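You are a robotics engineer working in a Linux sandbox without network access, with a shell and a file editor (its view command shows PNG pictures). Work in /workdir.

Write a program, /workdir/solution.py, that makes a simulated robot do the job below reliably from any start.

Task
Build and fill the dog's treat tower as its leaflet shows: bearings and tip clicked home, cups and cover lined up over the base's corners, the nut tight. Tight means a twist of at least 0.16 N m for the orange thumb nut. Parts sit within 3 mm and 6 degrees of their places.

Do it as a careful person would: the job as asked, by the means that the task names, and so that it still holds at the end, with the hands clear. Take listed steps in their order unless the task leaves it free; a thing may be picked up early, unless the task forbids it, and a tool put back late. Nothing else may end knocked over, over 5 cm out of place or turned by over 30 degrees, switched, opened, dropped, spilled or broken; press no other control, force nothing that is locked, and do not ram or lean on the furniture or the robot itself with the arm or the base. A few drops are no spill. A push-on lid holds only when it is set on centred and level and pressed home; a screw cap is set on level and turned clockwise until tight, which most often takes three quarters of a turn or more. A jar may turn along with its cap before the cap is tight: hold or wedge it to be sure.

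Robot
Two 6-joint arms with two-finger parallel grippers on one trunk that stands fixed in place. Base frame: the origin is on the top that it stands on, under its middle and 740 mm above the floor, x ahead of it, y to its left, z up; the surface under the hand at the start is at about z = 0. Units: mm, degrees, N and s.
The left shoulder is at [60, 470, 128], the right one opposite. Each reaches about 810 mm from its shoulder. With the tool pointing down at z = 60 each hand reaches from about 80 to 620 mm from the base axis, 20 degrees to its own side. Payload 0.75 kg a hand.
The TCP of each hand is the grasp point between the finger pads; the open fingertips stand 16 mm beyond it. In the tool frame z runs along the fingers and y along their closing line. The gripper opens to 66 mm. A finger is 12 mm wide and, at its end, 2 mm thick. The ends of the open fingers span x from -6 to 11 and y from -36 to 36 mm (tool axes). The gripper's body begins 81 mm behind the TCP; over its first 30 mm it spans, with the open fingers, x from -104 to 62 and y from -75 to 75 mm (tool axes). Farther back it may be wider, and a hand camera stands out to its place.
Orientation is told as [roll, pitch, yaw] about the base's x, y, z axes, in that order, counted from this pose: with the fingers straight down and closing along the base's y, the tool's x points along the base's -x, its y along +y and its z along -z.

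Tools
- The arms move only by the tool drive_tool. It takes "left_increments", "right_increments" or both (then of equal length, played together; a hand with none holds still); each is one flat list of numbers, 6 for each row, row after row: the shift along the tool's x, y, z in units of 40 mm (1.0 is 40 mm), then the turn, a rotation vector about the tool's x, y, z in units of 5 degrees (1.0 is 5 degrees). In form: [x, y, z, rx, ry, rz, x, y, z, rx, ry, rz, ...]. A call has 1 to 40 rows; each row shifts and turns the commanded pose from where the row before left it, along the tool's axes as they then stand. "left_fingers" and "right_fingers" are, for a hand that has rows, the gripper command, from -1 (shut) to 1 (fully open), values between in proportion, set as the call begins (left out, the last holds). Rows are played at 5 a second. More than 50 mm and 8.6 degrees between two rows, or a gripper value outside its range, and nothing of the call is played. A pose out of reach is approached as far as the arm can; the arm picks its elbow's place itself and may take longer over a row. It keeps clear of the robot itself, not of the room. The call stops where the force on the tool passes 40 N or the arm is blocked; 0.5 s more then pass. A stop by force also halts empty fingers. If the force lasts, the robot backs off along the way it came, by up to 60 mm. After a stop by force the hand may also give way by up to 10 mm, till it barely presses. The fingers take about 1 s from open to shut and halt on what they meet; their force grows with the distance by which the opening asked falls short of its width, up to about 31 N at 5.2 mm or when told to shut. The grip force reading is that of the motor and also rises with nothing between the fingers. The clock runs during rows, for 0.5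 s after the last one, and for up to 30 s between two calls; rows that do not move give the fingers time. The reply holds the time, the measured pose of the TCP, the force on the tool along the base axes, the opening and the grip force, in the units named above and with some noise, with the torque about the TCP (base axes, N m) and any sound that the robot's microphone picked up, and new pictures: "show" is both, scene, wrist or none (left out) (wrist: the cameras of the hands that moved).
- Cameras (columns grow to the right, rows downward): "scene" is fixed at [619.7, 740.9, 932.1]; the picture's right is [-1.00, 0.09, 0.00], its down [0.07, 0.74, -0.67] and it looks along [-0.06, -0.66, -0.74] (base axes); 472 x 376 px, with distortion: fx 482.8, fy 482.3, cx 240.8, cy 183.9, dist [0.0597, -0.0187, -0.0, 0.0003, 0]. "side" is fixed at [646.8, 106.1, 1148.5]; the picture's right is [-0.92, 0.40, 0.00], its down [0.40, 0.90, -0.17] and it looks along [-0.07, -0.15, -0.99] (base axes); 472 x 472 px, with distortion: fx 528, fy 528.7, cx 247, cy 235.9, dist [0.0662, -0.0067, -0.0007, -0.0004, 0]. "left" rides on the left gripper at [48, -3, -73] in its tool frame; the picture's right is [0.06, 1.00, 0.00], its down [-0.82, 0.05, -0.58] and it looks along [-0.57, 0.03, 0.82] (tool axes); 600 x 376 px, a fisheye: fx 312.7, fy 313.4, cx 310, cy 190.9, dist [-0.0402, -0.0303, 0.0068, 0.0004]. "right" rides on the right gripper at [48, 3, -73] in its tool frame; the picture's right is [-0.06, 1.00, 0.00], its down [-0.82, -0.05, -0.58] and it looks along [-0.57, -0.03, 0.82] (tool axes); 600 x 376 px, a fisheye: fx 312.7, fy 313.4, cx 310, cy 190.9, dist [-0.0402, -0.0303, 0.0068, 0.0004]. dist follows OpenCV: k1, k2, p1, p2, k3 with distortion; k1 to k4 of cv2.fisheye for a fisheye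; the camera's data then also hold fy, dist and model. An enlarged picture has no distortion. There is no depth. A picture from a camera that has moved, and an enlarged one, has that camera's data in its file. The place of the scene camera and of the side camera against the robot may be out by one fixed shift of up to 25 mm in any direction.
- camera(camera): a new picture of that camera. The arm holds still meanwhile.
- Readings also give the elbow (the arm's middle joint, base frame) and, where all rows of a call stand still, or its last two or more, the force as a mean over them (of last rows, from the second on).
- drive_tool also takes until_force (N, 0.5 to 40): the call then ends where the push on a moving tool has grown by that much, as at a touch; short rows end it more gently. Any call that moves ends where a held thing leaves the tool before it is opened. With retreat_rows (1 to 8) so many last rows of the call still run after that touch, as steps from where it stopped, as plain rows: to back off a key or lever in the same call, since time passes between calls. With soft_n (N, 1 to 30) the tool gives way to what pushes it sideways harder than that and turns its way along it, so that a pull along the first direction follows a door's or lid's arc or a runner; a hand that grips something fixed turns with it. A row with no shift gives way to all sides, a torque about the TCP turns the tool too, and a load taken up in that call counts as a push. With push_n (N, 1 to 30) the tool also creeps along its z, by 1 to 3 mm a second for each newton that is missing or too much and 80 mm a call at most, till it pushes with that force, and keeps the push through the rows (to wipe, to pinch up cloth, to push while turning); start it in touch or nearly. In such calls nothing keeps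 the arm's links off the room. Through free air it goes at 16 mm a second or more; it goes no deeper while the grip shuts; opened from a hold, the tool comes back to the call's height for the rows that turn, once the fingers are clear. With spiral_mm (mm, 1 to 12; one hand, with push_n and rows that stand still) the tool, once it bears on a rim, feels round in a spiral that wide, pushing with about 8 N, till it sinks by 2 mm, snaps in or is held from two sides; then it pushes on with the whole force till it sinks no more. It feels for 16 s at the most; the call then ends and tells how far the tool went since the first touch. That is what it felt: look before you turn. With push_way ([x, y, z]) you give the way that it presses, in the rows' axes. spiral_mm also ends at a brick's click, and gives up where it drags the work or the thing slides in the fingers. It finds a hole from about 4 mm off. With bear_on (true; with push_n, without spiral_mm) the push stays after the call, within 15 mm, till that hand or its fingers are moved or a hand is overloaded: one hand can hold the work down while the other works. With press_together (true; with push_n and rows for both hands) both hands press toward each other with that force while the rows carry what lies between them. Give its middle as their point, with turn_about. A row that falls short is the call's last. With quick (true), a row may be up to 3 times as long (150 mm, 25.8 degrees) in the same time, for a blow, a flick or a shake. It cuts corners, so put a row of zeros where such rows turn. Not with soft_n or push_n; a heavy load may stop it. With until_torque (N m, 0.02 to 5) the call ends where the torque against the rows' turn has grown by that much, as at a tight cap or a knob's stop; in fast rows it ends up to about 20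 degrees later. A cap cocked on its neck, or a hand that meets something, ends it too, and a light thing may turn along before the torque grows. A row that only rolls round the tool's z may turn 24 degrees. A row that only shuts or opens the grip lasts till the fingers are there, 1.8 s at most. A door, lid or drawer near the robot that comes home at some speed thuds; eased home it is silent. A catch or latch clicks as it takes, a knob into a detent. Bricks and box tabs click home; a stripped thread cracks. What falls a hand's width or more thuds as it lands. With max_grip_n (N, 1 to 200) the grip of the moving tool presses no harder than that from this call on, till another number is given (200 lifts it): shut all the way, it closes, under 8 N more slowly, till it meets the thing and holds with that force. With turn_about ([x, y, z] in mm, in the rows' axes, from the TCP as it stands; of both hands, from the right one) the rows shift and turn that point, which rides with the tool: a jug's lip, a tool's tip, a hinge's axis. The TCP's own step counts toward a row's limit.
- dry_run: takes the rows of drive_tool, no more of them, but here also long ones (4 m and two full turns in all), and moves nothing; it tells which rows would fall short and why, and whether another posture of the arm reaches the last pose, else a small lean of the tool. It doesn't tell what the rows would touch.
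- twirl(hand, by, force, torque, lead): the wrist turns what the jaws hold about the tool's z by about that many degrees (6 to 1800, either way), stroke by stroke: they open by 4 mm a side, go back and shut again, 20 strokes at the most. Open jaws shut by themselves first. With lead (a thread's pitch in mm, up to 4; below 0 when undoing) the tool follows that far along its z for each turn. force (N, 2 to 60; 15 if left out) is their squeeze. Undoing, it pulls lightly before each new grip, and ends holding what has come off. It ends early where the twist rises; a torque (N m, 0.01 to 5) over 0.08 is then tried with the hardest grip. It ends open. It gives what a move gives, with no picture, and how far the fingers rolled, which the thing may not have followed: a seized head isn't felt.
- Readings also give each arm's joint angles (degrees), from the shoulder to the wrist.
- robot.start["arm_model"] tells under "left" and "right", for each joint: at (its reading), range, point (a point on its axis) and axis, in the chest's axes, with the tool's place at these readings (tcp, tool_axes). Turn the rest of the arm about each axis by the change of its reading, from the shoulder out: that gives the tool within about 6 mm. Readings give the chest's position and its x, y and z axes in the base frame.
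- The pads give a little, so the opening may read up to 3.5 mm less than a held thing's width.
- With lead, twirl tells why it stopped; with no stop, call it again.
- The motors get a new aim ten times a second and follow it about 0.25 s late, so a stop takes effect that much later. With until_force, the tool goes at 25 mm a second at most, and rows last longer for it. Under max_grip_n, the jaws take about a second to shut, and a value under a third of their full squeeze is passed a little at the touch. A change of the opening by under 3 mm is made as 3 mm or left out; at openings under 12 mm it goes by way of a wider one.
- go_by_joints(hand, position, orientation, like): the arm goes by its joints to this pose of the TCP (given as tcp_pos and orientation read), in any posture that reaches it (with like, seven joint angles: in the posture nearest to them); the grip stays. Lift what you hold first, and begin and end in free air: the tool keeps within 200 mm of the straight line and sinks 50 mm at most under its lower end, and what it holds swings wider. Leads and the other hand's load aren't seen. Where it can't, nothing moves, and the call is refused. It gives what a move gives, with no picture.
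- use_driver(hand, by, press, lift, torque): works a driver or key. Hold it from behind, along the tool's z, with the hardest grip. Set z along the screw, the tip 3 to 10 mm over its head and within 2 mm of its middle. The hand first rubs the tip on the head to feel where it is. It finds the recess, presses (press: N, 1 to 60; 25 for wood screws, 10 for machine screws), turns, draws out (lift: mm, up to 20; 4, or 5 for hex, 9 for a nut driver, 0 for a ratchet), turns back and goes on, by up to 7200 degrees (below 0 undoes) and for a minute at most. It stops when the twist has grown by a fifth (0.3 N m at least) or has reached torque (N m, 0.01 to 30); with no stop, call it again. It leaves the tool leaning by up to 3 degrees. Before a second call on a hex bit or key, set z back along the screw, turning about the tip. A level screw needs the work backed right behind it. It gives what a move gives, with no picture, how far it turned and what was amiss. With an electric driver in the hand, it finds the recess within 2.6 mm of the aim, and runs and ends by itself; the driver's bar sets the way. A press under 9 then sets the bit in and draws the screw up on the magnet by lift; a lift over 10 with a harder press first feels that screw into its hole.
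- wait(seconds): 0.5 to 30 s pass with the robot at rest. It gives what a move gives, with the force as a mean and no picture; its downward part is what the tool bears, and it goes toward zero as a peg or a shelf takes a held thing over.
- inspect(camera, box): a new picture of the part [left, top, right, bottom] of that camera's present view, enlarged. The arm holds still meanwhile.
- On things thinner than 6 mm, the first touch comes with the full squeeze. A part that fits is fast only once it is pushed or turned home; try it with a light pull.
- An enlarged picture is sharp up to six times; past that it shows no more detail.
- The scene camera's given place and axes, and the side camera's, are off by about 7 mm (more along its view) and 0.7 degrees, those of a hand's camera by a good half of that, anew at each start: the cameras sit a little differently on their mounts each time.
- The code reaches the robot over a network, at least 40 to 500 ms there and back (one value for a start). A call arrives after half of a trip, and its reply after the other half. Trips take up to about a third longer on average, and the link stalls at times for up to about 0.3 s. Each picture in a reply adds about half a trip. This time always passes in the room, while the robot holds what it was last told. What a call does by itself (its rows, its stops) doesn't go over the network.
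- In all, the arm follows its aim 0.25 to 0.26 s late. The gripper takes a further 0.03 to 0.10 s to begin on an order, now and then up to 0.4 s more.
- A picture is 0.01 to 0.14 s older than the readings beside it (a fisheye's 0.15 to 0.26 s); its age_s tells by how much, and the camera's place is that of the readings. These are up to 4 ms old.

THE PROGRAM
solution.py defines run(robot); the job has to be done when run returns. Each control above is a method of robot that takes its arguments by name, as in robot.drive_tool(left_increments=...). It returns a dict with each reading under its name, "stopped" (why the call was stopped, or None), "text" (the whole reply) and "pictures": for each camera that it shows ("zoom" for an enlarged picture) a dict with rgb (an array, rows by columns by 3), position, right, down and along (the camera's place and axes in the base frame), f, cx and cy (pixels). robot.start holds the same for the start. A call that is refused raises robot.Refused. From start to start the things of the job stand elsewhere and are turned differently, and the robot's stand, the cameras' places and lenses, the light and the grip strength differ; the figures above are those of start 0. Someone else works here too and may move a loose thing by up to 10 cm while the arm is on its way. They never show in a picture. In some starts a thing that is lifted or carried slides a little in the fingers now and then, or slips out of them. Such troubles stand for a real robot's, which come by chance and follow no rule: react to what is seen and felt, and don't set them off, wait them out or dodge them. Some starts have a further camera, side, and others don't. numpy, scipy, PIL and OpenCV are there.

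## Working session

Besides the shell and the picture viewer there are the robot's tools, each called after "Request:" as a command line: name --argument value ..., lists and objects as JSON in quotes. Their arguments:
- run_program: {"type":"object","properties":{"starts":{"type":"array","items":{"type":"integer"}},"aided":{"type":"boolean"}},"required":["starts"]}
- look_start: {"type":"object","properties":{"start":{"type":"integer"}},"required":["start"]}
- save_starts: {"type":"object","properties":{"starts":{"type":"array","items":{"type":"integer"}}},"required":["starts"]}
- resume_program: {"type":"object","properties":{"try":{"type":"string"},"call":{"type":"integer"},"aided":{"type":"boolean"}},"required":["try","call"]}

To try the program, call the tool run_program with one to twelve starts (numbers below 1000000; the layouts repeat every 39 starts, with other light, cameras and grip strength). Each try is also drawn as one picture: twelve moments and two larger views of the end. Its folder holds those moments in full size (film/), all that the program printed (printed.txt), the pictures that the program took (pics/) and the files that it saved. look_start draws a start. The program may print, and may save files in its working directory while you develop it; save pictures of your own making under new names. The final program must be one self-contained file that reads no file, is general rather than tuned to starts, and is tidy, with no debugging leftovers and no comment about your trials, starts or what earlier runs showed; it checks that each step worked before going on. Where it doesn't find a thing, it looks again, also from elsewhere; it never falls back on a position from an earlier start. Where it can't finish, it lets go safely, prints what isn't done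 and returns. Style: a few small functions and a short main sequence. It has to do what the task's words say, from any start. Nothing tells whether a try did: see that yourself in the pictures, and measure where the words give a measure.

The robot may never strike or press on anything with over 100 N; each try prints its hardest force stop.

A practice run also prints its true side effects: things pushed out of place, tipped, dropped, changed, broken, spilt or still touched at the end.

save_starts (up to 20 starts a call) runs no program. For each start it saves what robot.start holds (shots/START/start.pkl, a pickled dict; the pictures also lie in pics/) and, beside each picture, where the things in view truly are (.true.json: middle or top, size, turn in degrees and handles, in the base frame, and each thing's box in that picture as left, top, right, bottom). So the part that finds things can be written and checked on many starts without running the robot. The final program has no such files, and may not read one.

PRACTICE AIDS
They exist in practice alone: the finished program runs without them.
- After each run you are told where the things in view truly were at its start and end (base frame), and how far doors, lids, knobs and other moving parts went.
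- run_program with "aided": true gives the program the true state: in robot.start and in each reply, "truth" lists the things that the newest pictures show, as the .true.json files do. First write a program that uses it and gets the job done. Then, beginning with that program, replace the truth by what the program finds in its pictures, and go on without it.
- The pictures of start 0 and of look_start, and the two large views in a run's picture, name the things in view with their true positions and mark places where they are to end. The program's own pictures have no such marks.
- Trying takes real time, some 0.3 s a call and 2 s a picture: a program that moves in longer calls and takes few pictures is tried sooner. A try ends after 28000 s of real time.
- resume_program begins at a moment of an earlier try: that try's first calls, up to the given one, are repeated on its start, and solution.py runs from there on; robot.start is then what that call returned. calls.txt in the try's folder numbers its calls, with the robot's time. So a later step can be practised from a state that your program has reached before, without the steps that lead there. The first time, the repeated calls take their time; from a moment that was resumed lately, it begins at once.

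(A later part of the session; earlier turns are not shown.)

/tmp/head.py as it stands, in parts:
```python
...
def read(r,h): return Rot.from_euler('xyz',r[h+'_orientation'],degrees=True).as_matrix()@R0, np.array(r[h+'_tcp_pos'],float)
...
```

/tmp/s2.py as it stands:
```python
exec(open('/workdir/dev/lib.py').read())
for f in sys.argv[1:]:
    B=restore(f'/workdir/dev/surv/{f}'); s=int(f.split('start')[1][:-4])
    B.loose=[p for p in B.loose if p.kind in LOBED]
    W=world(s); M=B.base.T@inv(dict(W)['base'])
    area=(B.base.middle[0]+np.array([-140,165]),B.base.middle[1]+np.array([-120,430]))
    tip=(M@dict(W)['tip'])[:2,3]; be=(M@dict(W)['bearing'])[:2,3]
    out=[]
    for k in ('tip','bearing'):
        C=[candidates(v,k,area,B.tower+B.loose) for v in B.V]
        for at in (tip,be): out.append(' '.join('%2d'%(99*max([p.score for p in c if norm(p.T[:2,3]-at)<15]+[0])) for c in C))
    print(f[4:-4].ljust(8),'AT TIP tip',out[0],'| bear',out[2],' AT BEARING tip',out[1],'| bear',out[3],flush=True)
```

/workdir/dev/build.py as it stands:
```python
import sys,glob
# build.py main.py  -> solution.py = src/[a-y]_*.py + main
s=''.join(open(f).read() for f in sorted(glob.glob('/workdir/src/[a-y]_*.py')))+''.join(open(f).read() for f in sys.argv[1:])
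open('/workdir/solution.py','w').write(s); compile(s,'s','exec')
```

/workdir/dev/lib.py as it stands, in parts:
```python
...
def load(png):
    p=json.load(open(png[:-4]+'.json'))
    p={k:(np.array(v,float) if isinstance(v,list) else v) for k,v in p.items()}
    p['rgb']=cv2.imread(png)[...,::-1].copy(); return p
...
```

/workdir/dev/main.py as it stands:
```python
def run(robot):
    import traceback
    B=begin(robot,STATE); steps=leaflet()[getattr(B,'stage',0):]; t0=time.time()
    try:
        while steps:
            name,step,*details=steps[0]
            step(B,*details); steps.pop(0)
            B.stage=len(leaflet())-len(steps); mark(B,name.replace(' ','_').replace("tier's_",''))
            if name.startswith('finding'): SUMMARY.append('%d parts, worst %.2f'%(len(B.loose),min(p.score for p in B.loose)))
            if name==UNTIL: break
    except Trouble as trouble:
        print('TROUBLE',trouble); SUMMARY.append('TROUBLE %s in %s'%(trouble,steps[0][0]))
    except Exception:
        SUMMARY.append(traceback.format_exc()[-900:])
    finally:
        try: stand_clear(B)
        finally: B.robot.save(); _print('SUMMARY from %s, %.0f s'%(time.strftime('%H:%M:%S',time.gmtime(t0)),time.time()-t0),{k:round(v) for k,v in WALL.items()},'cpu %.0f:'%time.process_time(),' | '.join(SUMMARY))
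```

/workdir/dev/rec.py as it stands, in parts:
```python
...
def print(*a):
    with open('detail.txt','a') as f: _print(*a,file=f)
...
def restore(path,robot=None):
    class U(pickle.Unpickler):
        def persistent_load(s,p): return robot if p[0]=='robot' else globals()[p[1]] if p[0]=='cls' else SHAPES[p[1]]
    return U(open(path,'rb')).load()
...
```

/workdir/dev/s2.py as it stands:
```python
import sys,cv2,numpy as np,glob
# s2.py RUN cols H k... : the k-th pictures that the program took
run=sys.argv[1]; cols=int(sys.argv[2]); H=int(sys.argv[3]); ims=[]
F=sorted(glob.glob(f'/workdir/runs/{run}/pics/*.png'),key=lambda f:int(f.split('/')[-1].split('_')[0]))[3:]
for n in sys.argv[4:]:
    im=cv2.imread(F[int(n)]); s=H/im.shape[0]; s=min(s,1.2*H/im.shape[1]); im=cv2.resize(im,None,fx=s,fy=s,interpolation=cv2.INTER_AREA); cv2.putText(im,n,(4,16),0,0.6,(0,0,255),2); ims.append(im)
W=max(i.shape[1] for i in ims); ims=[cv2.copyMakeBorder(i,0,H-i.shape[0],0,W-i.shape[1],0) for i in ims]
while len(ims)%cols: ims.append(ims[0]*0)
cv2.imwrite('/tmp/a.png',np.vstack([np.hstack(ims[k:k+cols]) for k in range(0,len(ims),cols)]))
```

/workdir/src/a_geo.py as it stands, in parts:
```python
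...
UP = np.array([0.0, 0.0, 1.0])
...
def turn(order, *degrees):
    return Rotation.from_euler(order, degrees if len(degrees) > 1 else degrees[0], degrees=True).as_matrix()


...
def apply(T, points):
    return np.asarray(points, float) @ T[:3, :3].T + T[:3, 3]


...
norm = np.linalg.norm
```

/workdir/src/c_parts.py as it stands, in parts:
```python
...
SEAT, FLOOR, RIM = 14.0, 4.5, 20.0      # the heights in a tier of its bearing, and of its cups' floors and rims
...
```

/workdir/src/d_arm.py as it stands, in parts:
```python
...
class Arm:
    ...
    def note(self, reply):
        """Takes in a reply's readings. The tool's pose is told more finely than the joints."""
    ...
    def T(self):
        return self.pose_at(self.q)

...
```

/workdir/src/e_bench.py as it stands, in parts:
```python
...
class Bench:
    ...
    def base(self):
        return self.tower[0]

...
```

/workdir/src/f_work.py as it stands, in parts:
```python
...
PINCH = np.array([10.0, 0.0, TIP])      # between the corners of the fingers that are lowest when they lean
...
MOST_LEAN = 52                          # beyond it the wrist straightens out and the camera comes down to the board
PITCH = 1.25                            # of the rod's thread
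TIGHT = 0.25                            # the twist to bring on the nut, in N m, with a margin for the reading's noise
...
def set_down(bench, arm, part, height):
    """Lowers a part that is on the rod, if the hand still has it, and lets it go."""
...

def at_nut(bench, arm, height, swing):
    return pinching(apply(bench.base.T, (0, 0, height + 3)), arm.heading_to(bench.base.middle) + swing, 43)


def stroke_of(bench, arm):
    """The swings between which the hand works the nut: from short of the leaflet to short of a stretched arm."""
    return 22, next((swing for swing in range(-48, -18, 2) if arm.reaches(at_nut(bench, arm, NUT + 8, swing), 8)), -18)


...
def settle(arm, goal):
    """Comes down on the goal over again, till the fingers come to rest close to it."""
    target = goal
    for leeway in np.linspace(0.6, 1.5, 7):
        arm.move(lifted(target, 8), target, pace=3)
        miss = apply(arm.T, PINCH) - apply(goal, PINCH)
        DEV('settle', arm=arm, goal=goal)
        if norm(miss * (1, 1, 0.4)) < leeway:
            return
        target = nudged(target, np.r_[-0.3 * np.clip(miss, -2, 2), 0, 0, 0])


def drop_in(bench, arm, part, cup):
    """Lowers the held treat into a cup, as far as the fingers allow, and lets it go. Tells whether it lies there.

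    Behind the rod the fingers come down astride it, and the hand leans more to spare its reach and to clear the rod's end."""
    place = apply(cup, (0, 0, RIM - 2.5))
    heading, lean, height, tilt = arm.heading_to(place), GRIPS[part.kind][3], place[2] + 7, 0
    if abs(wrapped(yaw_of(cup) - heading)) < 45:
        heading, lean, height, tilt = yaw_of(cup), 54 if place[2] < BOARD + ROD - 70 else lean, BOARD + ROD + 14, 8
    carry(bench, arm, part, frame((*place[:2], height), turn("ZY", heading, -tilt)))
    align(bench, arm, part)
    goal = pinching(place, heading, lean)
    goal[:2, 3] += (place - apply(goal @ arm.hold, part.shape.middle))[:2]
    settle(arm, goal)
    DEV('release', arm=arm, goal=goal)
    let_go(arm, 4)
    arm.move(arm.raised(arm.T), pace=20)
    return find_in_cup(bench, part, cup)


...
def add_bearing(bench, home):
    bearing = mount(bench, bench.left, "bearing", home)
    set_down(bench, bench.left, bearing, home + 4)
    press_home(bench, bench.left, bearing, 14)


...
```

View /tmp/b.png

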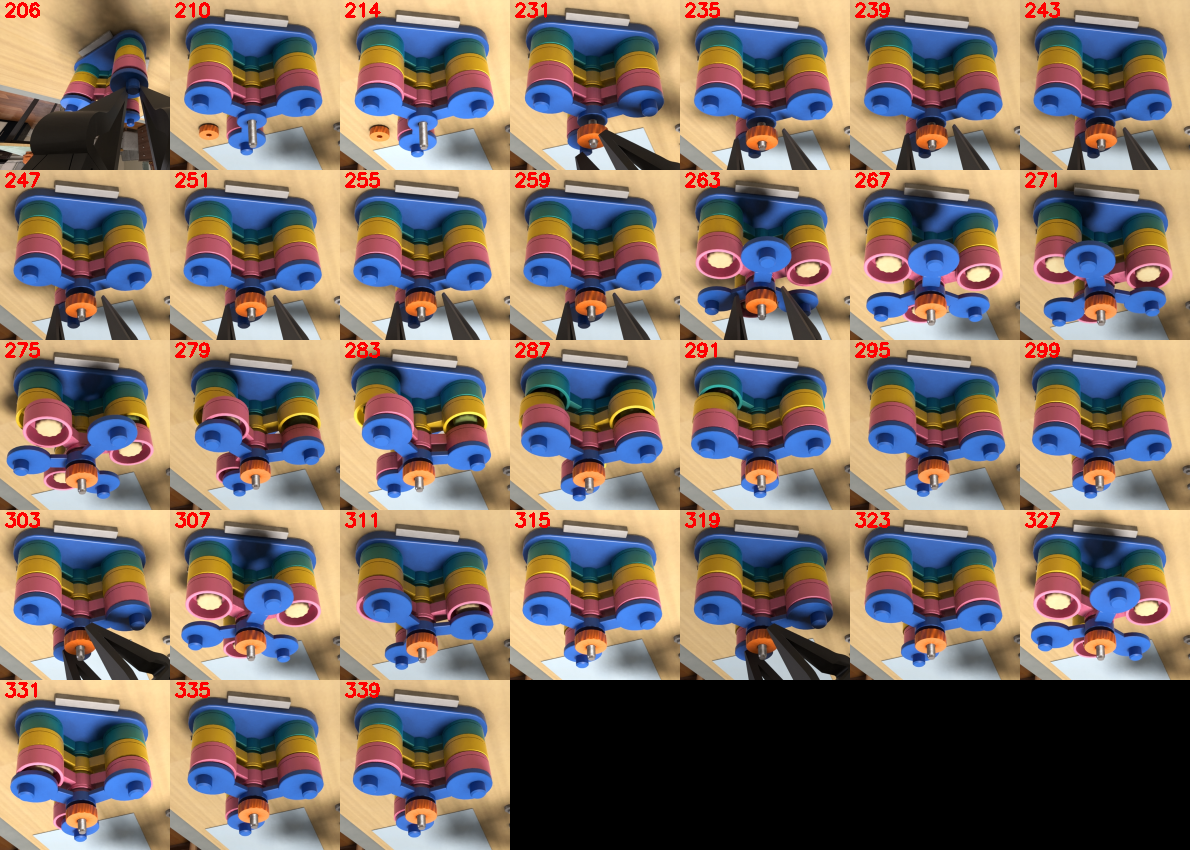

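View /tmp/a.png

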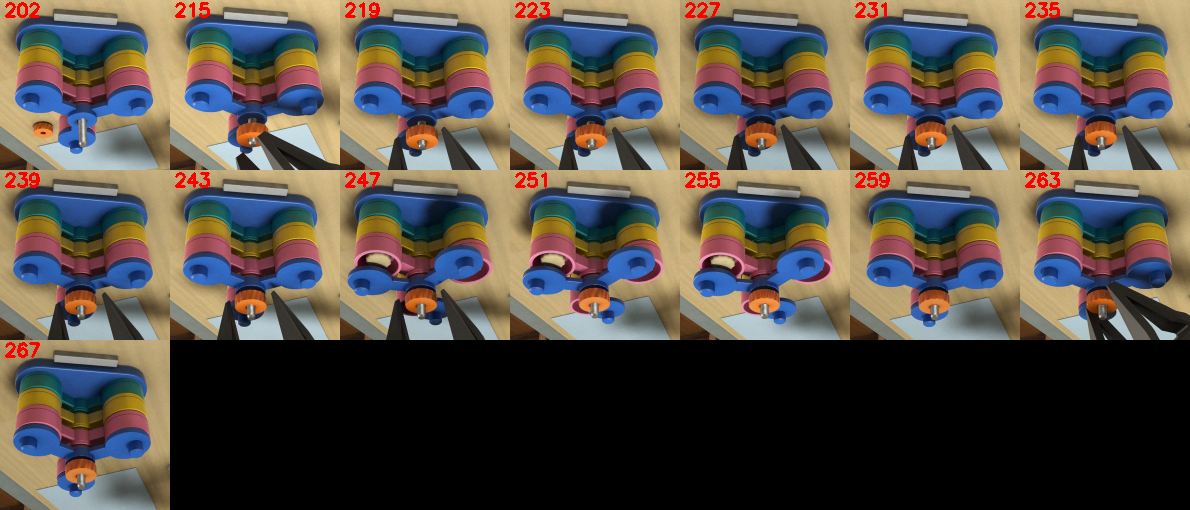

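```bash
cd /workdir; cat > /tmp/n5.py <<'E'
import sys; sys.path.insert(0,'/workdir/dev')
from lib import *
import pickle,re
def show(state,run,first):
    B=restore(f'/workdir/runs/{state}/state_cover.pkl'); L=pickle.load(open(f'/workdir/runs/{run}/log.pkl','rb'))
    a=B.left; out=[]
    for i in range(0 if first else B.calls,len(L)):
        nme,k,r=L[i]
        if k.get('left_fingers')==-1 and 25<r['left_width']<30 and k.get('max_grip_n')==26:
            a.note(r); z=(apply(a.T,PINCH)-B.base.T[:3,3])[2]
            j=i+1
            while L[j+1][1].get('left_fingers') is None and L[j+1][0]=='drive_tool': j+=1
            a.note(L[j][2]); out.append('%.1f>%.1f'%(z,(apply(a.T,PINCH)-B.base.T[:3,3])[2]))
    D=open(f'/workdir/runs/{run}/detail.txt').read()
    print(run,' '.join(out[-9:]),'| cam dz',re.findall(r'align nut.*cams \[ *\S+ +\S+ +(\S+) *\] \[',D)[2:])
show('050_start3009','051_start3009',580)
for s in (3002,3005,3012,3013,3014,3015,3016,3017): show(f'050_start{s}',f'050_start{s}',0)
E
python3 /tmp/n5.py
```

```text
051_start3009 87.8>88.4 90.1>90.8 88.6>89.1 87.9>88.5 89.4>89.6 87.9>88.5 89.3>89.4 86.4>86.8 86.2>86.7 | cam dz ['1.4', '-0.7', '-0.6', '-0.8', '-0.5', '-0.9', '-0.8', '-0.7', '-1.']
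050_start3002 90.8>90.8 90.2>90.3 87.9>87.9 88.7>88.8 89.3>89.3 89.3>89.4 89.5>89.5 87.0>87.5 89.3>89.4 | cam dz ['0.5', '-0.8', '-1.', '-0.9', '-0.9', '-1.', '-1.', '-0.8']
050_start3005 90.2>89.9 89.4>89.4 88.8>88.6 90.3>90.0 88.3>88.0 89.1>88.6 89.6>89.4 87.2>86.9 88.6>88.4 | cam dz ['0.4', '-0.2', '0.1', '-0.1', '-0.1', '-0.1', '-0.1', '-0.4']
050_start3012 92.1>92.4 90.7>91.1 89.7>89.7 92.2>92.2 89.5>89.4 90.4>90.4 89.6>89.7 87.9>88.0 87.9>87.7 | cam dz ['-0.2', '-0.9', '-1.', '-0.7', '-0.8', '-1.1', '-0.7', '-0.8']
050_start3013 88.3>88.5 88.9>89.2 88.8>89.2 88.0>88.3 87.8>88.1 88.0>88.6 87.1>87.5 87.4>87.8 86.3>86.9 | cam dz ['0.7', '-1.2', '-1.', '-1.2', '-1.1', '-0.8', '-1.1', '-1.2', '-1.1']
050_start3014 88.6>89.3 87.5>88.0 89.0>89.4 89.1>89.3 88.0>88.5 87.5>88.0 88.2>88.2 88.5>88.9 87.0>87.3 | cam dz ['0.8', '-0.8', '-0.9', '-0.9', '-1.', '-0.8', '-0.6', '-0.9']
050_start3015 90.5>90.3 89.1>88.9 89.9>90.1 88.4>88.2 89.6>89.4 88.8>88.5 87.8>88.2 89.4>89.3 87.2>87.1 | cam dz ['0.4', '-0.8', '-0.6', '-0.5', '-0.8', '-1.', '-0.7', '-0.7']
050_start3016 89.3>89.1 88.7>88.6 89.5>89.6 89.2>89.0 88.8>89.0 88.4>88.4 88.1>88.0 87.6>87.4 87.7>87.5 | cam dz ['0.6', '-1.2', '-0.5', '-0.9', '-0.9', '-1.1', '-0.7', '-0.9', '-0.9']
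050_start3017 89.1>89.3 90.1>90.2 89.2>89.5 89.4>89.7 88.5>88.8 88.0>87.7 87.5>87.4 88.2>88.4 87.7>87.8 | cam dz ['0.2', '-1.2', '-0.9', '-0.8', '-0.9', '-1.', '-1.', '-1.1']
```

```bash
cd /workdir; sed -i 's/return pinching(apply(bench.base.T, (0, 0, height + 3)), arm.heading_to(bench.base.middle) + swing, 43)/return pinching(apply(bench.base.T, (0, 0, height + 6)), arm.heading_to(bench.base.middle) + swing, 43)/; s/at_nut(bench, arm, NUT + 8, swing), 8)/at_nut(bench, arm, NUT + 5, swing), 8)/' src/f_work.py
python3 - <<'E'
p='/workdir/src/f_work.py'; s=open(p).read()
s=s.replace('''def at_nut(bench, arm, height, swing):
''','''def at_nut(bench, arm, height, swing):
    """The tool's frame for turning the nut, held high enough to keep the fingers off the cover's hub."""
''')
open(p,'w').write(s)
E
cat > /tmp/n6.py <<'E'
import re,glob,numpy as np
for d in sorted(glob.glob('/workdir/runs/050_*'))+sorted(glob.glob('/workdir/runs/046_*')):
    if d[-4:] in ('3008','3009'): continue
    try: lines=open(d+'/detail.txt').read().splitlines()
    except: continue
    first={};last={};ev=[];ctx='';step=''
    for l in lines:
        if l.startswith('#'): step=l.split()[1]
        if not l.startswith('TRUTH'): ctx=' '.join(l.split()[:3])[:22]; continue
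        T={int(round((int(z)-31)/21)):(int(x),int(y),int(w)) for x,y,z,w in re.findall(r'cup\((-?\d+),(-?\d+),(\d+)\|(-?\d+)',l) if int(z)<76}
        for n,x,y,z in re.findall(r'(liv|spi|oat)\((-?\d+),(-?\d+),(\d+)\|',l):
            k=('liv','spi','oat').index(n)
            if k not in T or int(z)>33+21*k: continue
            tx,ty,w=T[k]; w=np.radians(w-90); R=np.array([[np.cos(w),np.sin(w)],[-np.sin(w),np.cos(w)]])
            p=R@(int(x)-tx,int(y)-ty)-(12.2,0)
            c=int(round(np.degrees(np.arctan2(p[1],p[0]))/60)); c=3 if abs(c)==3 else c
            off=p-48*np.array([np.cos(c*np.pi/3),np.sin(c*np.pi/3)])
            key=n+{-1:'F',1:'L',3:'N'}.get(c,'?')
            if key in last and np.hypot(*(off-last[key][0]))>2.2: ev.append('%s moved %s at %s after [%s] %s'%(key,np.round(off-last[key][0]),l.split()[1],step,ctx))
            first.setdefault(key,off); last[key]=(off,l.split()[1])
    print(d[-9:],' '.join('%s %.0f>%.0f'%(k,np.hypot(*first[k]),np.hypot(*last[k][0])) for k in first if max(np.hypot(*first[k]),np.hypot(*last[k][0]))>2.4))
    for e in ev[:6]: print('     ',e)
E
python3 /tmp/n6.py
```

```text
start3002 livF 1>3 spiN 2>3 oatF 2>1
      oatN moved [2. 2.] at 530 after [pink_bearing] settle off [-0.44
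      oatN moved [ 1. -2.] at 532 after [pink_bearing] settle off [
start3005 livF 3>2 spiF 2>2
start3012 spiL 3>3 oatL 3>3
      oatF moved [1. 2.] at 494 after [pink_bearing] settle off [
      oatF moved [-1. -2.] at 497 after [pink_bearing] settle off [
      oatL moved [1. 2.] at 518 after [pink_bearing] settle off [-1.2
start3013 oatF 5>6
start3014 oatF 3>2
      oatF moved [2. 1.] at 494 after [pink_bearing] release drop 3.0
      oatL moved [ 2. -2.] at 641 after [cover] twist h 93.1
start3015 livL 1>3 livN 1>5
      livN moved [ 6. -2.] at 302 after [yellow_tier] d028 align bearing
      livL moved [4. 1.] at 302 after [yellow_tier] d028 align bearing
start3016 spiF 2>1 oatN 3>2
start3017 livL 2>3 spiL 3>2 oatL 5>4 oatN 3>1
start2017 oatF 2>3
start2019 
start2101 oatF 5>5
start2102 oatF 2>1
      livN moved [-1.  2.] at 205 after [teal_bearing] settle off [
start2103 livF 2>3 oatF 3>2
      spiF moved [ 1. -2.] at 328 after [yellow_bearing] release drop 4.0
start2104 livF 3>3 spiF 3>2 oatF 3>2
start2105 livF 3>3
start2106 
```

```bash
cd /workdir; cat > /tmp/n7.py <<'E'
import sys; sys.path.insert(0,'/workdir/dev')
from lib import *
import pickle,re
np.set_printoptions(precision=1,suppress=True,linewidth=200,sign=' ')
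rows=[]
for d in sorted(glob.glob('/workdir/runs/050_*'))+sorted(glob.glob('/workdir/runs/046_*')):
    if not os.path.exists(d+'/log.pkl') or not os.path.exists(d+'/state_teal_bearing.pkl'): continue
    B=restore(d+'/state_teal_bearing.pkl'); L=pickle.load(open(d+'/log.pkl','rb')); a=B.left
    TR=[(int(l.split()[1]),l) for l in open(d+'/detail.txt') if l.startswith('TRUTH')]
    def pos(call,near,z):
        l=[t for c,t in TR if c<=call][-1]
        c=[np.array([int(x),int(y),int(zz)]) for x,y,zz in re.findall(r'(?:liv|spi|oat)\((-?\d+),(-?\d+),(\d+)\|',l)]
        return min(c,key=lambda p:norm(p-(*near,z))) if c else np.zeros(3)
    for i in range(B.calls,len(L)-2):
        nme,k,r=L[i]
        if 'left_fingers' in k and 24<r['left_width']<27 and 20<L[i-1][2].get('left_width',0)<22.5 and k['left_fingers']>-1:
            a.note(L[i-1][2]); p0=apply(a.T,PINCH)-B.base.T[:3,3]; a.note(r); p1=apply(a.T,PINCH)-B.base.T[:3,3]
            if p0[1]<-25:
                P=[pos(j,(529,-52),p0[2]+5) for j in (i-1,i,i+1,i+3)]; R=turn('z',60)
                h=p0[2]-29.5-21*round((p0[2]-29.5)/21)
                rows.append((norm((P[3]-P[0])[:2]),d[-4:],int(round((p0[2]-29.5)/21)),'h %4.1f'%h,'hand',R@(p1-p0),'held',R@(P[0]-(528.5,-51.5,P[0][2])),'open',R@(P[1]-P[0]),'rise',(R@(P[3]-P[1]))[:2],'el %.0f'%np.degrees(a.q[2])))
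for r in sorted(rows,key=lambda r:-r[0])[:22]: print('%.1f'%r[0],*r[1:])
print(len(rows),np.percentile([r[0] for r in rows],[25,50,75,90]))
E
python3 /tmp/n7.py
```

```text
5.1 2101 2 h -0.7 hand [-1.  -0.1 -1.1] held [-0.7 -0.2  0. ] open [ 4.8 -1.6 -7. ] rise [ 0.  0.] el 45
4.5 3008 0 h  0.6 hand [-0.5 -0.2 -1.2] held [ 0.7  0.2  0. ] open [ 4.5 -0.3 -6. ] rise [ 0.  0.] el 62
3.6 2017 2 h  1.1 hand [-0.9 -0.2 -1.2] held [-0.7 -0.2  0. ] open [ 1.6 -3.2 -8. ] rise [ 0.  0.] el 45
3.2 2104 0 h -0.2 hand [-0.1 -0.2 -0.2] held [ 0.2 -0.7  0. ] open [-3.1  0.6 -5. ] rise [ 0.  0.] el 65
3.0 2104 1 h -0.4 hand [-0.2  0.1 -0.4] held [-0.7 -0.2  0. ] open [ 1.5  2.6 -6. ] rise [ 0.  0.] el 50
2.2 3005 0 h -0.7 hand [ 0.3 -0.9  0.2] held [ 0.7  0.2  0. ] open [ 1.9  1.2 -5. ] rise [ 0.  0.] el 68
2.2 3005 1 h  0.1 hand [-0.1 -0.2 -0.1] held [-0.2  0.7  0. ] open [ 1.2 -1.9 -4. ] rise [ 0.  0.] el 53
2.0 3012 0 h -0.9 hand [ 0.4 -0.3  0.8] held [ 0.7  0.2  0. ] open [-1.  -1.7 -2. ] rise [ 0.  0.] el 63
1.4 3008 1 h -1.9 hand [-0.  -0.2 -0.7] held [ 1.5 -0.3  0. ] open [-1.4 -0.4 -3. ] rise [ 0.  0.] el 45
1.4 3012 1 h -0.8 hand [-0.7 -1.1 -1.2] held [ 0.2 -0.7  0. ] open [-1.4 -0.4 -4. ] rise [ 0.  0.] el 47
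1.4 3014 0 h -0.6 hand [ 0.1 -0.2 -0.1] held [ 0.7  0.2  0. ] open [-0.4  1.4 -3. ] rise [ 0.  0.] el 64
1.4 3017 0 h -1.0 hand [-0.2  0.2  0.3] held [-1.2 -1.   0. ] open [ 1.4  0.4 -4. ] rise [ 0.  0.] el 65
1.4 2101 0 h -0.9 hand [-0.2  0.3 -0.3] held [ 0.2 -0.7  0. ] open [ 1.4  0.4 -5. ] rise [ 0.  0.] el 64
1.4 2104 2 h -0.3 hand [-0.   0.2 -0.2] held [ 0.2 -0.7  0. ] open [ 0.4 -1.4 -6. ] rise [ 0.  0.] el 47
1.4 2106 0 h  0.6 hand [ 0.3 -0.5  0.7] held [ 1.  -1.2  0. ] open [-0.4  1.4 -6. ] rise [ 0.  0.] el 64
1.0 3002 0 h -1.0 hand [ 0.4 -0.8  0.3] held [-0.2  0.7  0. ] open [-0.5 -0.9 -4. ] rise [ 0.  0.] el 64
1.0 3005 2 h -1.2 hand [-0.6 -0.2 -1.9] held [-0.3 -1.5  0. ] open [ 0.4 -1.4 -5. ] rise [-0.9  0.5] el 50
1.0 3009 0 h  0.1 hand [-0.9 -0.  -1.6] held [ 3.4  0.9  0. ] open [ 0.9 -0.5 -4. ] rise [ 0.  0.] el 60
1.0 3009 1 h -0.7 hand [-0.   0.3 -2.5] held [ 2.9  0.   0. ] open [ 0.9 -0.5 -4. ] rise [ 0.  0.] el 41
1.0 3009 2 h -0.1 hand [-0.3 -0.1 -1.2] held [ 2.9  0.   0. ] open [ 0.9 -0.5 -3. ] rise [ 0.  0.] el 36
1.0 3013 0 h -0.0 hand [-0.2  0.3 -1.3] held [ 0.2 -0.7  0. ] open [ 0.9 -0.5 -4. ] rise [ 0.  0.] el 64
1.0 3013 1 h -1.2 hand [-0.5  0.1 -1. ] held [-0.7 -0.2  0. ] open [ 0.9 -0.5 -4. ] rise [ 0.  0.] el 47
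40 [ 0.   1.   1.4  3. ]
```

```bash
cd /workdir; cat > /tmp/n8.py <<'E'
import sys; sys.path.insert(0,'/workdir/dev')
from lib import *
import pickle,re
np.set_printoptions(precision=1,suppress=True,linewidth=200,sign=' ')
rows=[]
for d in sorted(glob.glob('/workdir/runs/050_*'))+sorted(glob.glob('/workdir/runs/046_*')):
    if not os.path.exists(d+'/log.pkl') or not os.path.exists(d+'/state_teal_bearing.pkl'): continue
    B=restore(d+'/state_teal_bearing.pkl'); L=pickle.load(open(d+'/log.pkl','rb')); a=B.left
    D=open(d+'/detail.txt').read().splitlines()
    TR=[(int(l.split()[1]),l) for l in D if l.startswith('TRUTH')]
    est=[float(l.split()[2]) for l in D if l.startswith('release')]; n=0
    def pos(call,near):
        l=[t for c,t in TR if c<=call][-1]
        c=[np.array([int(x),int(y),int(zz),int(t or 0)]) for x,y,zz,t in re.findall(r'(?:liv|spi|oat)\((-?\d+),(-?\d+),(\d+)\|-?\d+/?(\d*)',l)]
        return min(c,key=lambda p:norm(p[:3]-near)) if c else np.zeros(4)
    for i in range(B.calls,len(L)-2):
        nme,k,r=L[i]
        if k.get('max_grip_n')==4 and 'left_fingers' in k: a.note(r); g=apply(a.T,PINCH)[2]-10.5
        if 'left_fingers' in k and 24<r['left_width']<27 and 20<L[i-1][2].get('left_width',0)<22.5 and k['left_fingers']>-1:
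            a.note(L[i-1][2]); p0=apply(a.T,PINCH)-B.base.T[:3,3]
            if norm(p0[:2])<30: continue
            P=[pos(j,p0+(505,-10,5)) for j in (i-1,i+3)]; lev=round((p0[2]-29.5)/21)
            rows.append((0 if p0[1]<-25 else 1 if p0[1]>25 else 2,lev,g,p0[2]-29.5-21*lev,est[n],P[0][2]-P[1][2],P[0][3],norm((P[1]-P[0])[:2]))); n+=1
R=np.array(rows); print('cup lev grip h est drop tilt moved')
for c in range(3):
    for lv in ((0,1),(2,)):
        m=(R[:,0]==c)&np.isin(R[:,1],lv); print(c,lv,m.sum(),R[m,2:].mean(0),R[m,2:].std(0),'max moved',R[m,7].max().round(1))
for dr in range(1,10):
    m=R[:,5]==dr
    if m.any(): print('drop',dr,m.sum(),np.sort(R[m,7])[::-1][:8],'mean %.1f'%R[m,7].mean())
print('corr drop~(h-grip) %.2f, ~est %.2f, ~grip %.2f'%(np.corrcoef(R[:,5],R[:,3]-R[:,2])[0,1],np.corrcoef(R[:,5],R[:,4])[0,1],np.corrcoef(R[:,5],R[:,2])[0,1]))
E
python3 /tmp/n8.py
```

```text
cup lev grip h est drop tilt moved
0 (0, 1) 28 [ 9.7 -0.6  4.5  4.1  5.7  1.2] [ 0.8  0.6  1.1  1.1  5.3  1.1] max moved 4.5
0 (2,) 12 [10.6 -0.8  3.7  4.   0.8  1.3] [ 1.1  1.4  2.5  2.4  1.1  1.5] max moved 5.1
1 (0, 1) 28 [10.2 -0.4  4.4  3.7  0.5  0.3] [ 0.8  0.5  1.   1.   0.8  0.5] max moved 1.4
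1 (2,) 14 [10.1 -0.5  3.9  4.   0.1  0.8] [ 1.3  0.5  1.4  1.3  0.3  0.6] max moved 2.0
2 (0, 1) 28 [10.3 -0.5  4.2  3.6  0.2  0.3] [ 0.8  0.6  1.   1.   0.4  0.5] max moved 1.0
2 (2,) 14 [10.4 -0.4  4.3  3.5  1.1  0.3] [ 1.1  0.4  1.   1.2  1.8  0.5] max moved 1.4
drop 1 3 [ 1.  1.  0.] mean 0.7
drop 2 12 [ 2.   2.   1.4  1.   1.   1.   0.   0. ] mean 0.7
drop 3 32 [ 1.4  1.4  1.4  1.4  1.4  1.   1.   1. ] mean 0.5
drop 4 43 [ 2.2  1.4  1.   1.   1.   1.   1.   1. ] mean 0.4
drop 5 23 [ 3.2  2.2  1.4  1.4  1.   1.   1.   1. ] mean 0.7
drop 6 8 [ 4.5  3.   1.4  1.4  1.   1.   0.   0. ] mean 1.5
drop 7 1 [ 5.1] mean 5.1
drop 8 1 [ 3.6] mean 3.6
corr drop~(h-grip) 0.74, ~est 0.87, ~grip -0.61
```

```bash
cd /workdir; cat >> /tmp/n8.py <<'E'
print(R[R[:,5]>=6])
E
python3 /tmp/n8.py | tail -10; grep -E "oat|release|down|settle" runs/046_start2101/detail.txt | grep -v TRUTH | awk '/sight oat/ && !s {s=1} s {print} /cup oat/ {exit}' | cut -c1-170; grep -E "oat|release|down|settle" runs/046_start2017/detail.txt | grep -v TRUTH | awk '/sight oat/ && !s {s=1} s {print} /cup oat/ {exit}' | cut -c1-170; grep -h "sight \(oat\|liver\|spinach\)" runs/050_start301[2467]/detail.txt | awk '{print $3,$4,$0}' | sed -E 's/d0[0-9]+ sight [a-z]+ [0-9.]+//' | cut -c1-45 | paste - - - | head -12
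```

```text
[[ 0.   0.   8.3  0.6  6.5  6.  11.   4.5]
 [ 2.   1.  10.   0.   6.3  6.   1.   0. ]
 [ 0.   2.   8.9  1.1  7.9  8.   0.   3.6]
 [ 1.   2.   8.6 -0.3  6.   6.   0.   1. ]
 [ 0.   2.  10.  -0.7  6.1  7.   1.   5.1]
 [ 0.   1.  10.5 -0.4  4.8  6.   0.   3. ]
 [ 2.   1.   8.9 -0.6  5.8  6.   0.   0. ]
 [ 0.   2.  10.6 -0.3  5.1  6.   1.   1.4]
 [ 0.   0.   8.3  0.6  6.8  6.  11.   1.4]
 [ 0.   2.   9.  -0.3  5.8  6.   1.   1. ]]
d050 sight oat 0.42 [-2.72 -1.42  3.66  0.    0.    0.  ]
way {'room': np.float64(34.7)}
d051 align oat [0.37 0.54] [ 0.74 -0.07  2.48 -4.98  1.71  0.  ] at [ 24.03 -42.23  79.04] cams [0.5 0.4 0.4] [ 0.1  0.9 -0.3]
settle off [-0.51 -1.05 -0.49] w 21.2 F [ 0.6 -0.7  1.6] 
settle off [ 1.41  0.9  -0.77] w 21.2 F [ 1.2 -1.   1.5] 
settle off [-0.64 -0.54 -0.9 ] w 21.2 F [ 1.3 -0.5  2.5] 
settle off [-1.05 -0.14 -2.52] w 21.2 F [-2.4  1.9  0.9] 
settle off [-0.69 -0.18 -0.71] w 21.2 F [-0.4 -0.3  0.7] 
release drop 6.1 tilt [2. 5.]
d052 cup oat [1.   0.78] lies [ 0.5 -4.5] tier turned -0.8
d048 sight oat 0.52 [ 1.13 -0.78  1.78  0.    0.    0.  ]
way {'room': np.float64(35.2)}
d049 align oat [0.34 0.4 ] [-1.29  2.14  3.06  3.07  2.49  0.  ] at [ 21.84 -39.55  80.13] cams [-0.7  0.3  0.6] [-0.4  0.5 -1. ]
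settle off [-0.15  0.1  -2.34] w 21.1 F [ 2.9 -0.7  1. ] 
settle off [-0.59  0.62 -3.74] w 21.1 F [ 1.4 -2.2  2.1] 
settle off [ 0.37 -0.1   1.13] w 21.1 F [ 1.3 -1.2  1.1] 
release drop 7.9 tilt [ 3. -3.]
d050 cup oat [1. 1.] lies [-1.2 -2.1] tier turned -2.1
liver 0.65  [ 2.29 -1.09  2.13  0.    0.    0	liver 0.56  [ 5.11 -0.76  1.79  0.    0.   -0	liver 0.50  [ 2.25 -2.19  3.23  0.    0.   -0
spinach 0.60  [ 2.32 -1.07  2.94  0.    0.   	spinach 0.66  [ 3.55 -2.25  3.49  0.    0.   	spinach 0.54  [ 0.22 -1.27  4.04  0.    0.   
oat 0.62  [ 2.11  0.26  3.95  0.    0.   -0. 	oat 0.50  [1.29 0.22 4.22 0.   0.   0.  ] [0.	oat 0.44  [ 0.19 -1.95  3.22  0.    0.    0. 
liver 0.58  [-2.44  0.08  3.32  0.    0.    0	liver 0.45  [-0.89  0.31  3.95  0.    0.    0	liver 0.51  [-0.91 -2.06  3.27  0.    0.    0
spinach 0.52  [-1.11  1.83  4.41  0.    0.   	spinach 0.53  [-2.04 -1.43  4.37  0.    0.   	spinach 0.46  [-0.57 -1.65  3.92  0.    0.   
oat 0.54  [0.13 0.81 2.8  0.   0.   0.  ] [0.	oat 0.52  [-2.04 -0.64  2.98  0.    0.    0. 	oat 0.52  [-1.37 -1.93  3.09  0.    0.    0. 
liver 0.49  [ 0.4  -0.1   1.86  0.    0.   -0	liver 0.47  [ 0.21  0.61  2.47  0.    0.   -0	liver 0.53  [ 0.64 -1.33  1.65  0.    0.    0
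spinach 0.47  [ 0.81 -1.    2.04  0.    0.   	spinach 0.53  [-0.17 -1.27  2.46  0.    0.   	spinach 0.45  [ 1.7  -1.67  2.55  0.    0.   
oat 0.56  [-1.81  1.52  5.02  0.    0.   -0. 	oat 0.56  [-3.81  0.52  4.39  0.    0.    0. 	oat 0.49  [ 1.41 -1.27  1.93  0.    0.    0. 
liver 0.51  [-0.9  -0.91  3.52  0.    0.   -0	liver 0.51  [-0.19 -0.19  4.09  0.    0.    0	liver 0.52  [-0.61 -3.79  2.56  0.    0.   -0
spinach 0.58  [0.55 1.16 3.01 0.   0.   0.  ]	spinach 0.45  [-1.23 -1.85  3.73  0.    0.   	spinach 0.49  [-0.4  -1.31  3.91  0.    0.   
oat 0.58  [-1.16 -0.6   3.8   0.    0.    0. 	oat 0.65  [-1.13 -1.48  4.23  0.    0.   -0. 	oat 0.53  [-0.34  0.06  4.24  0.    0.   -0. 
```

```bash
cd /workdir; for r in 3102 3110 3100; do python3 - <<E
L=[l.split() for l in open('runs/056_start$r/calls.txt')]
n=0;out=[]
for l in L:
    if l[-1] in('inspect','camera'): n+=1; out.append((int(l[0]),n))
g=[];last=-9
for c,k in out:
    if c>last+1: g.append([c,k,0])
    g[-1][2]+=1; last=c
print($r,' '.join('%d:p%d/%d'%tuple(x) for x in g if 220<x[0]<600 and x[2]>1))
E
done
```

```text
3102 224:p78/4 245:p85/4 253:p89/4 265:p93/4 276:p97/4 291:p102/4 299:p106/4 322:p110/4 337:p115/4 345:p119/2 358:p122/4 368:p126/2 381:p129/4 390:p133/2 396:p135/4 412:p139/4 427:p144/4 435:p148/4 445:p152/4 456:p156/4 471:p161/4 479:p165/4 500:p169/4 515:p174/4 524:p178/2 537:p181/4 547:p185/2 560:p188/4 568:p192/2 574:p194/4 589:p199/4 597:p203/4
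3110 225:p79/4 233:p83/4 244:p87/4 255:p91/4 270:p96/4 278:p100/4 302:p104/4 317:p109/4 328:p113/2 341:p116/4 349:p120/2 362:p123/4 372:p127/2 378:p129/4 396:p133/4 411:p138/4 419:p142/4 429:p146/4 440:p150/4 455:p155/4 463:p159/4 485:p163/4 500:p168/4 510:p172/2 523:p175/4 532:p179/2 545:p182/4 554:p186/2 560:p188/4 575:p193/4 583:p197/4 592:p201/4
3100 225:p79/4 233:p83/4 242:p87/4 251:p91/4 261:p95/4 271:p99/4 282:p103/4 297:p108/4 305:p112/4 328:p116/4 343:p121/4 350:p125/2 363:p128/4 371:p132/2 384:p135/4 391:p139/2 397:p141/4 412:p146/4 420:p150/4 429:p154/4 439:p158/4 450:p162/4 465:p167/4 473:p171/4 494:p175/4 509:p180/4 516:p184/2 529:p187/4 536:p191/2 549:p194/4 556:p198/2 562:p200/4 583:p207/4 591:p211/4
```

```bash
cd /workdir; python3 dev/s2.py 056_start3102 7 170 111 120 127 134 136 153 157 166 170 175 179 186 193 195 && cp /tmp/a.png /tmp/b.png; python3 dev/s2.py 056_start3110 7 170 105 114 121 128 130 147 151 160 164 169 173 180 187 189 && python3 -c "
import cv2,numpy as np
a,b=cv2.imread('/tmp/b.png'),cv2.imread('/tmp/a.png'); W=max(a.shape[1],b.shape[1])
cv2.imwrite('/tmp/a.png',np.vstack([cv2.copyMakeBorder(i,0,6,0,W-i.shape[1],0) for i in (a,b)]))"
```

```text
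(no output)
```

View /tmp/a.png

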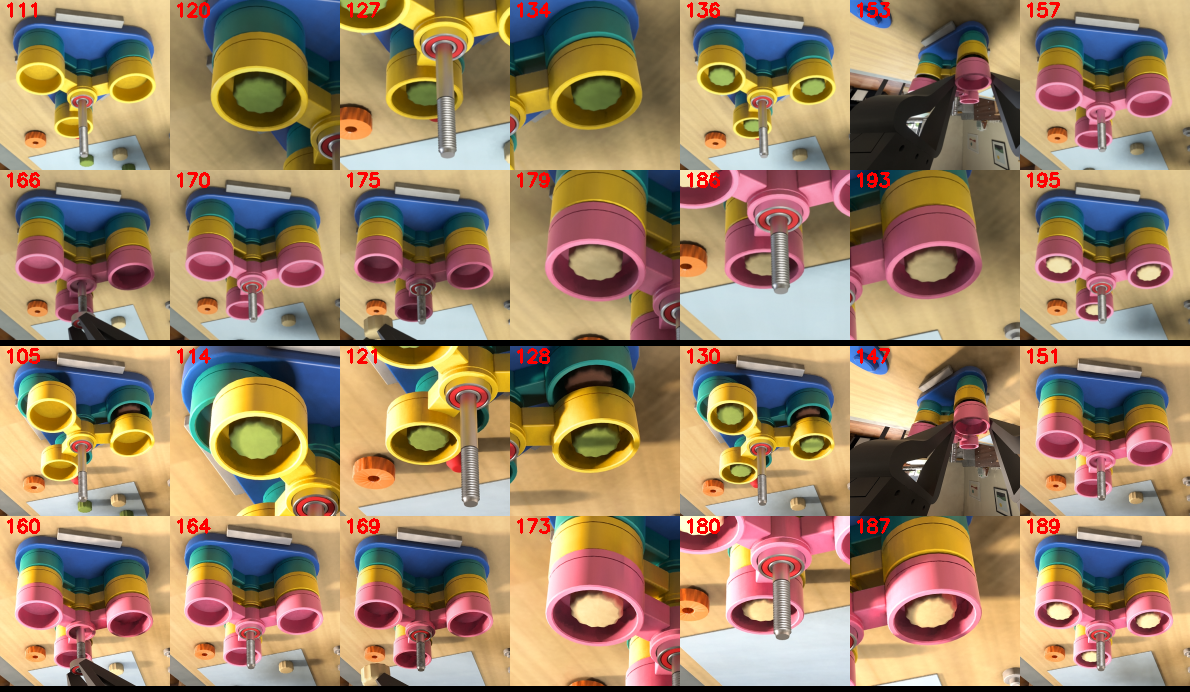

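```bash
cd /workdir; python3 - <<'E'
p='/workdir/src/f_work.py'; s=open(p).read()
a='''    goal[:2, 3] += (place - apply(goal @ arm.hold, part.shape.middle))[:2]
'''
b='''    x, y, z = apply(cup, part.shape.middle + (FLOOR + FALL) * UP) - apply(goal @ arm.hold, part.shape.middle)
    goal[:3, 3] += x, y, np.clip(z, -1.5, 0.5)
'''
assert a in s; s=s.replace(a,b)
a='''PITCH = 1.25 '''
s=s.replace(a,'''FALL = 2.5                              # how far a treat may fall into its cup without bouncing aside
'''+a)
a="norm(miss * (1, 1, 0.4))"; assert a in s; s=s.replace(a,"norm(miss * (1, 1, 0.6))")
a="set_down(bench, bench.left, bearing, home + 4)"; assert a in s; s=s.replace(a,"set_down(bench, bench.left, bearing, home + 6.5)")
open(p,'w').write(s)
E
cp -r src bak/src_14; python3 dev/build.py dev/rec.py dev/main.py
```

```text
(no output)
```

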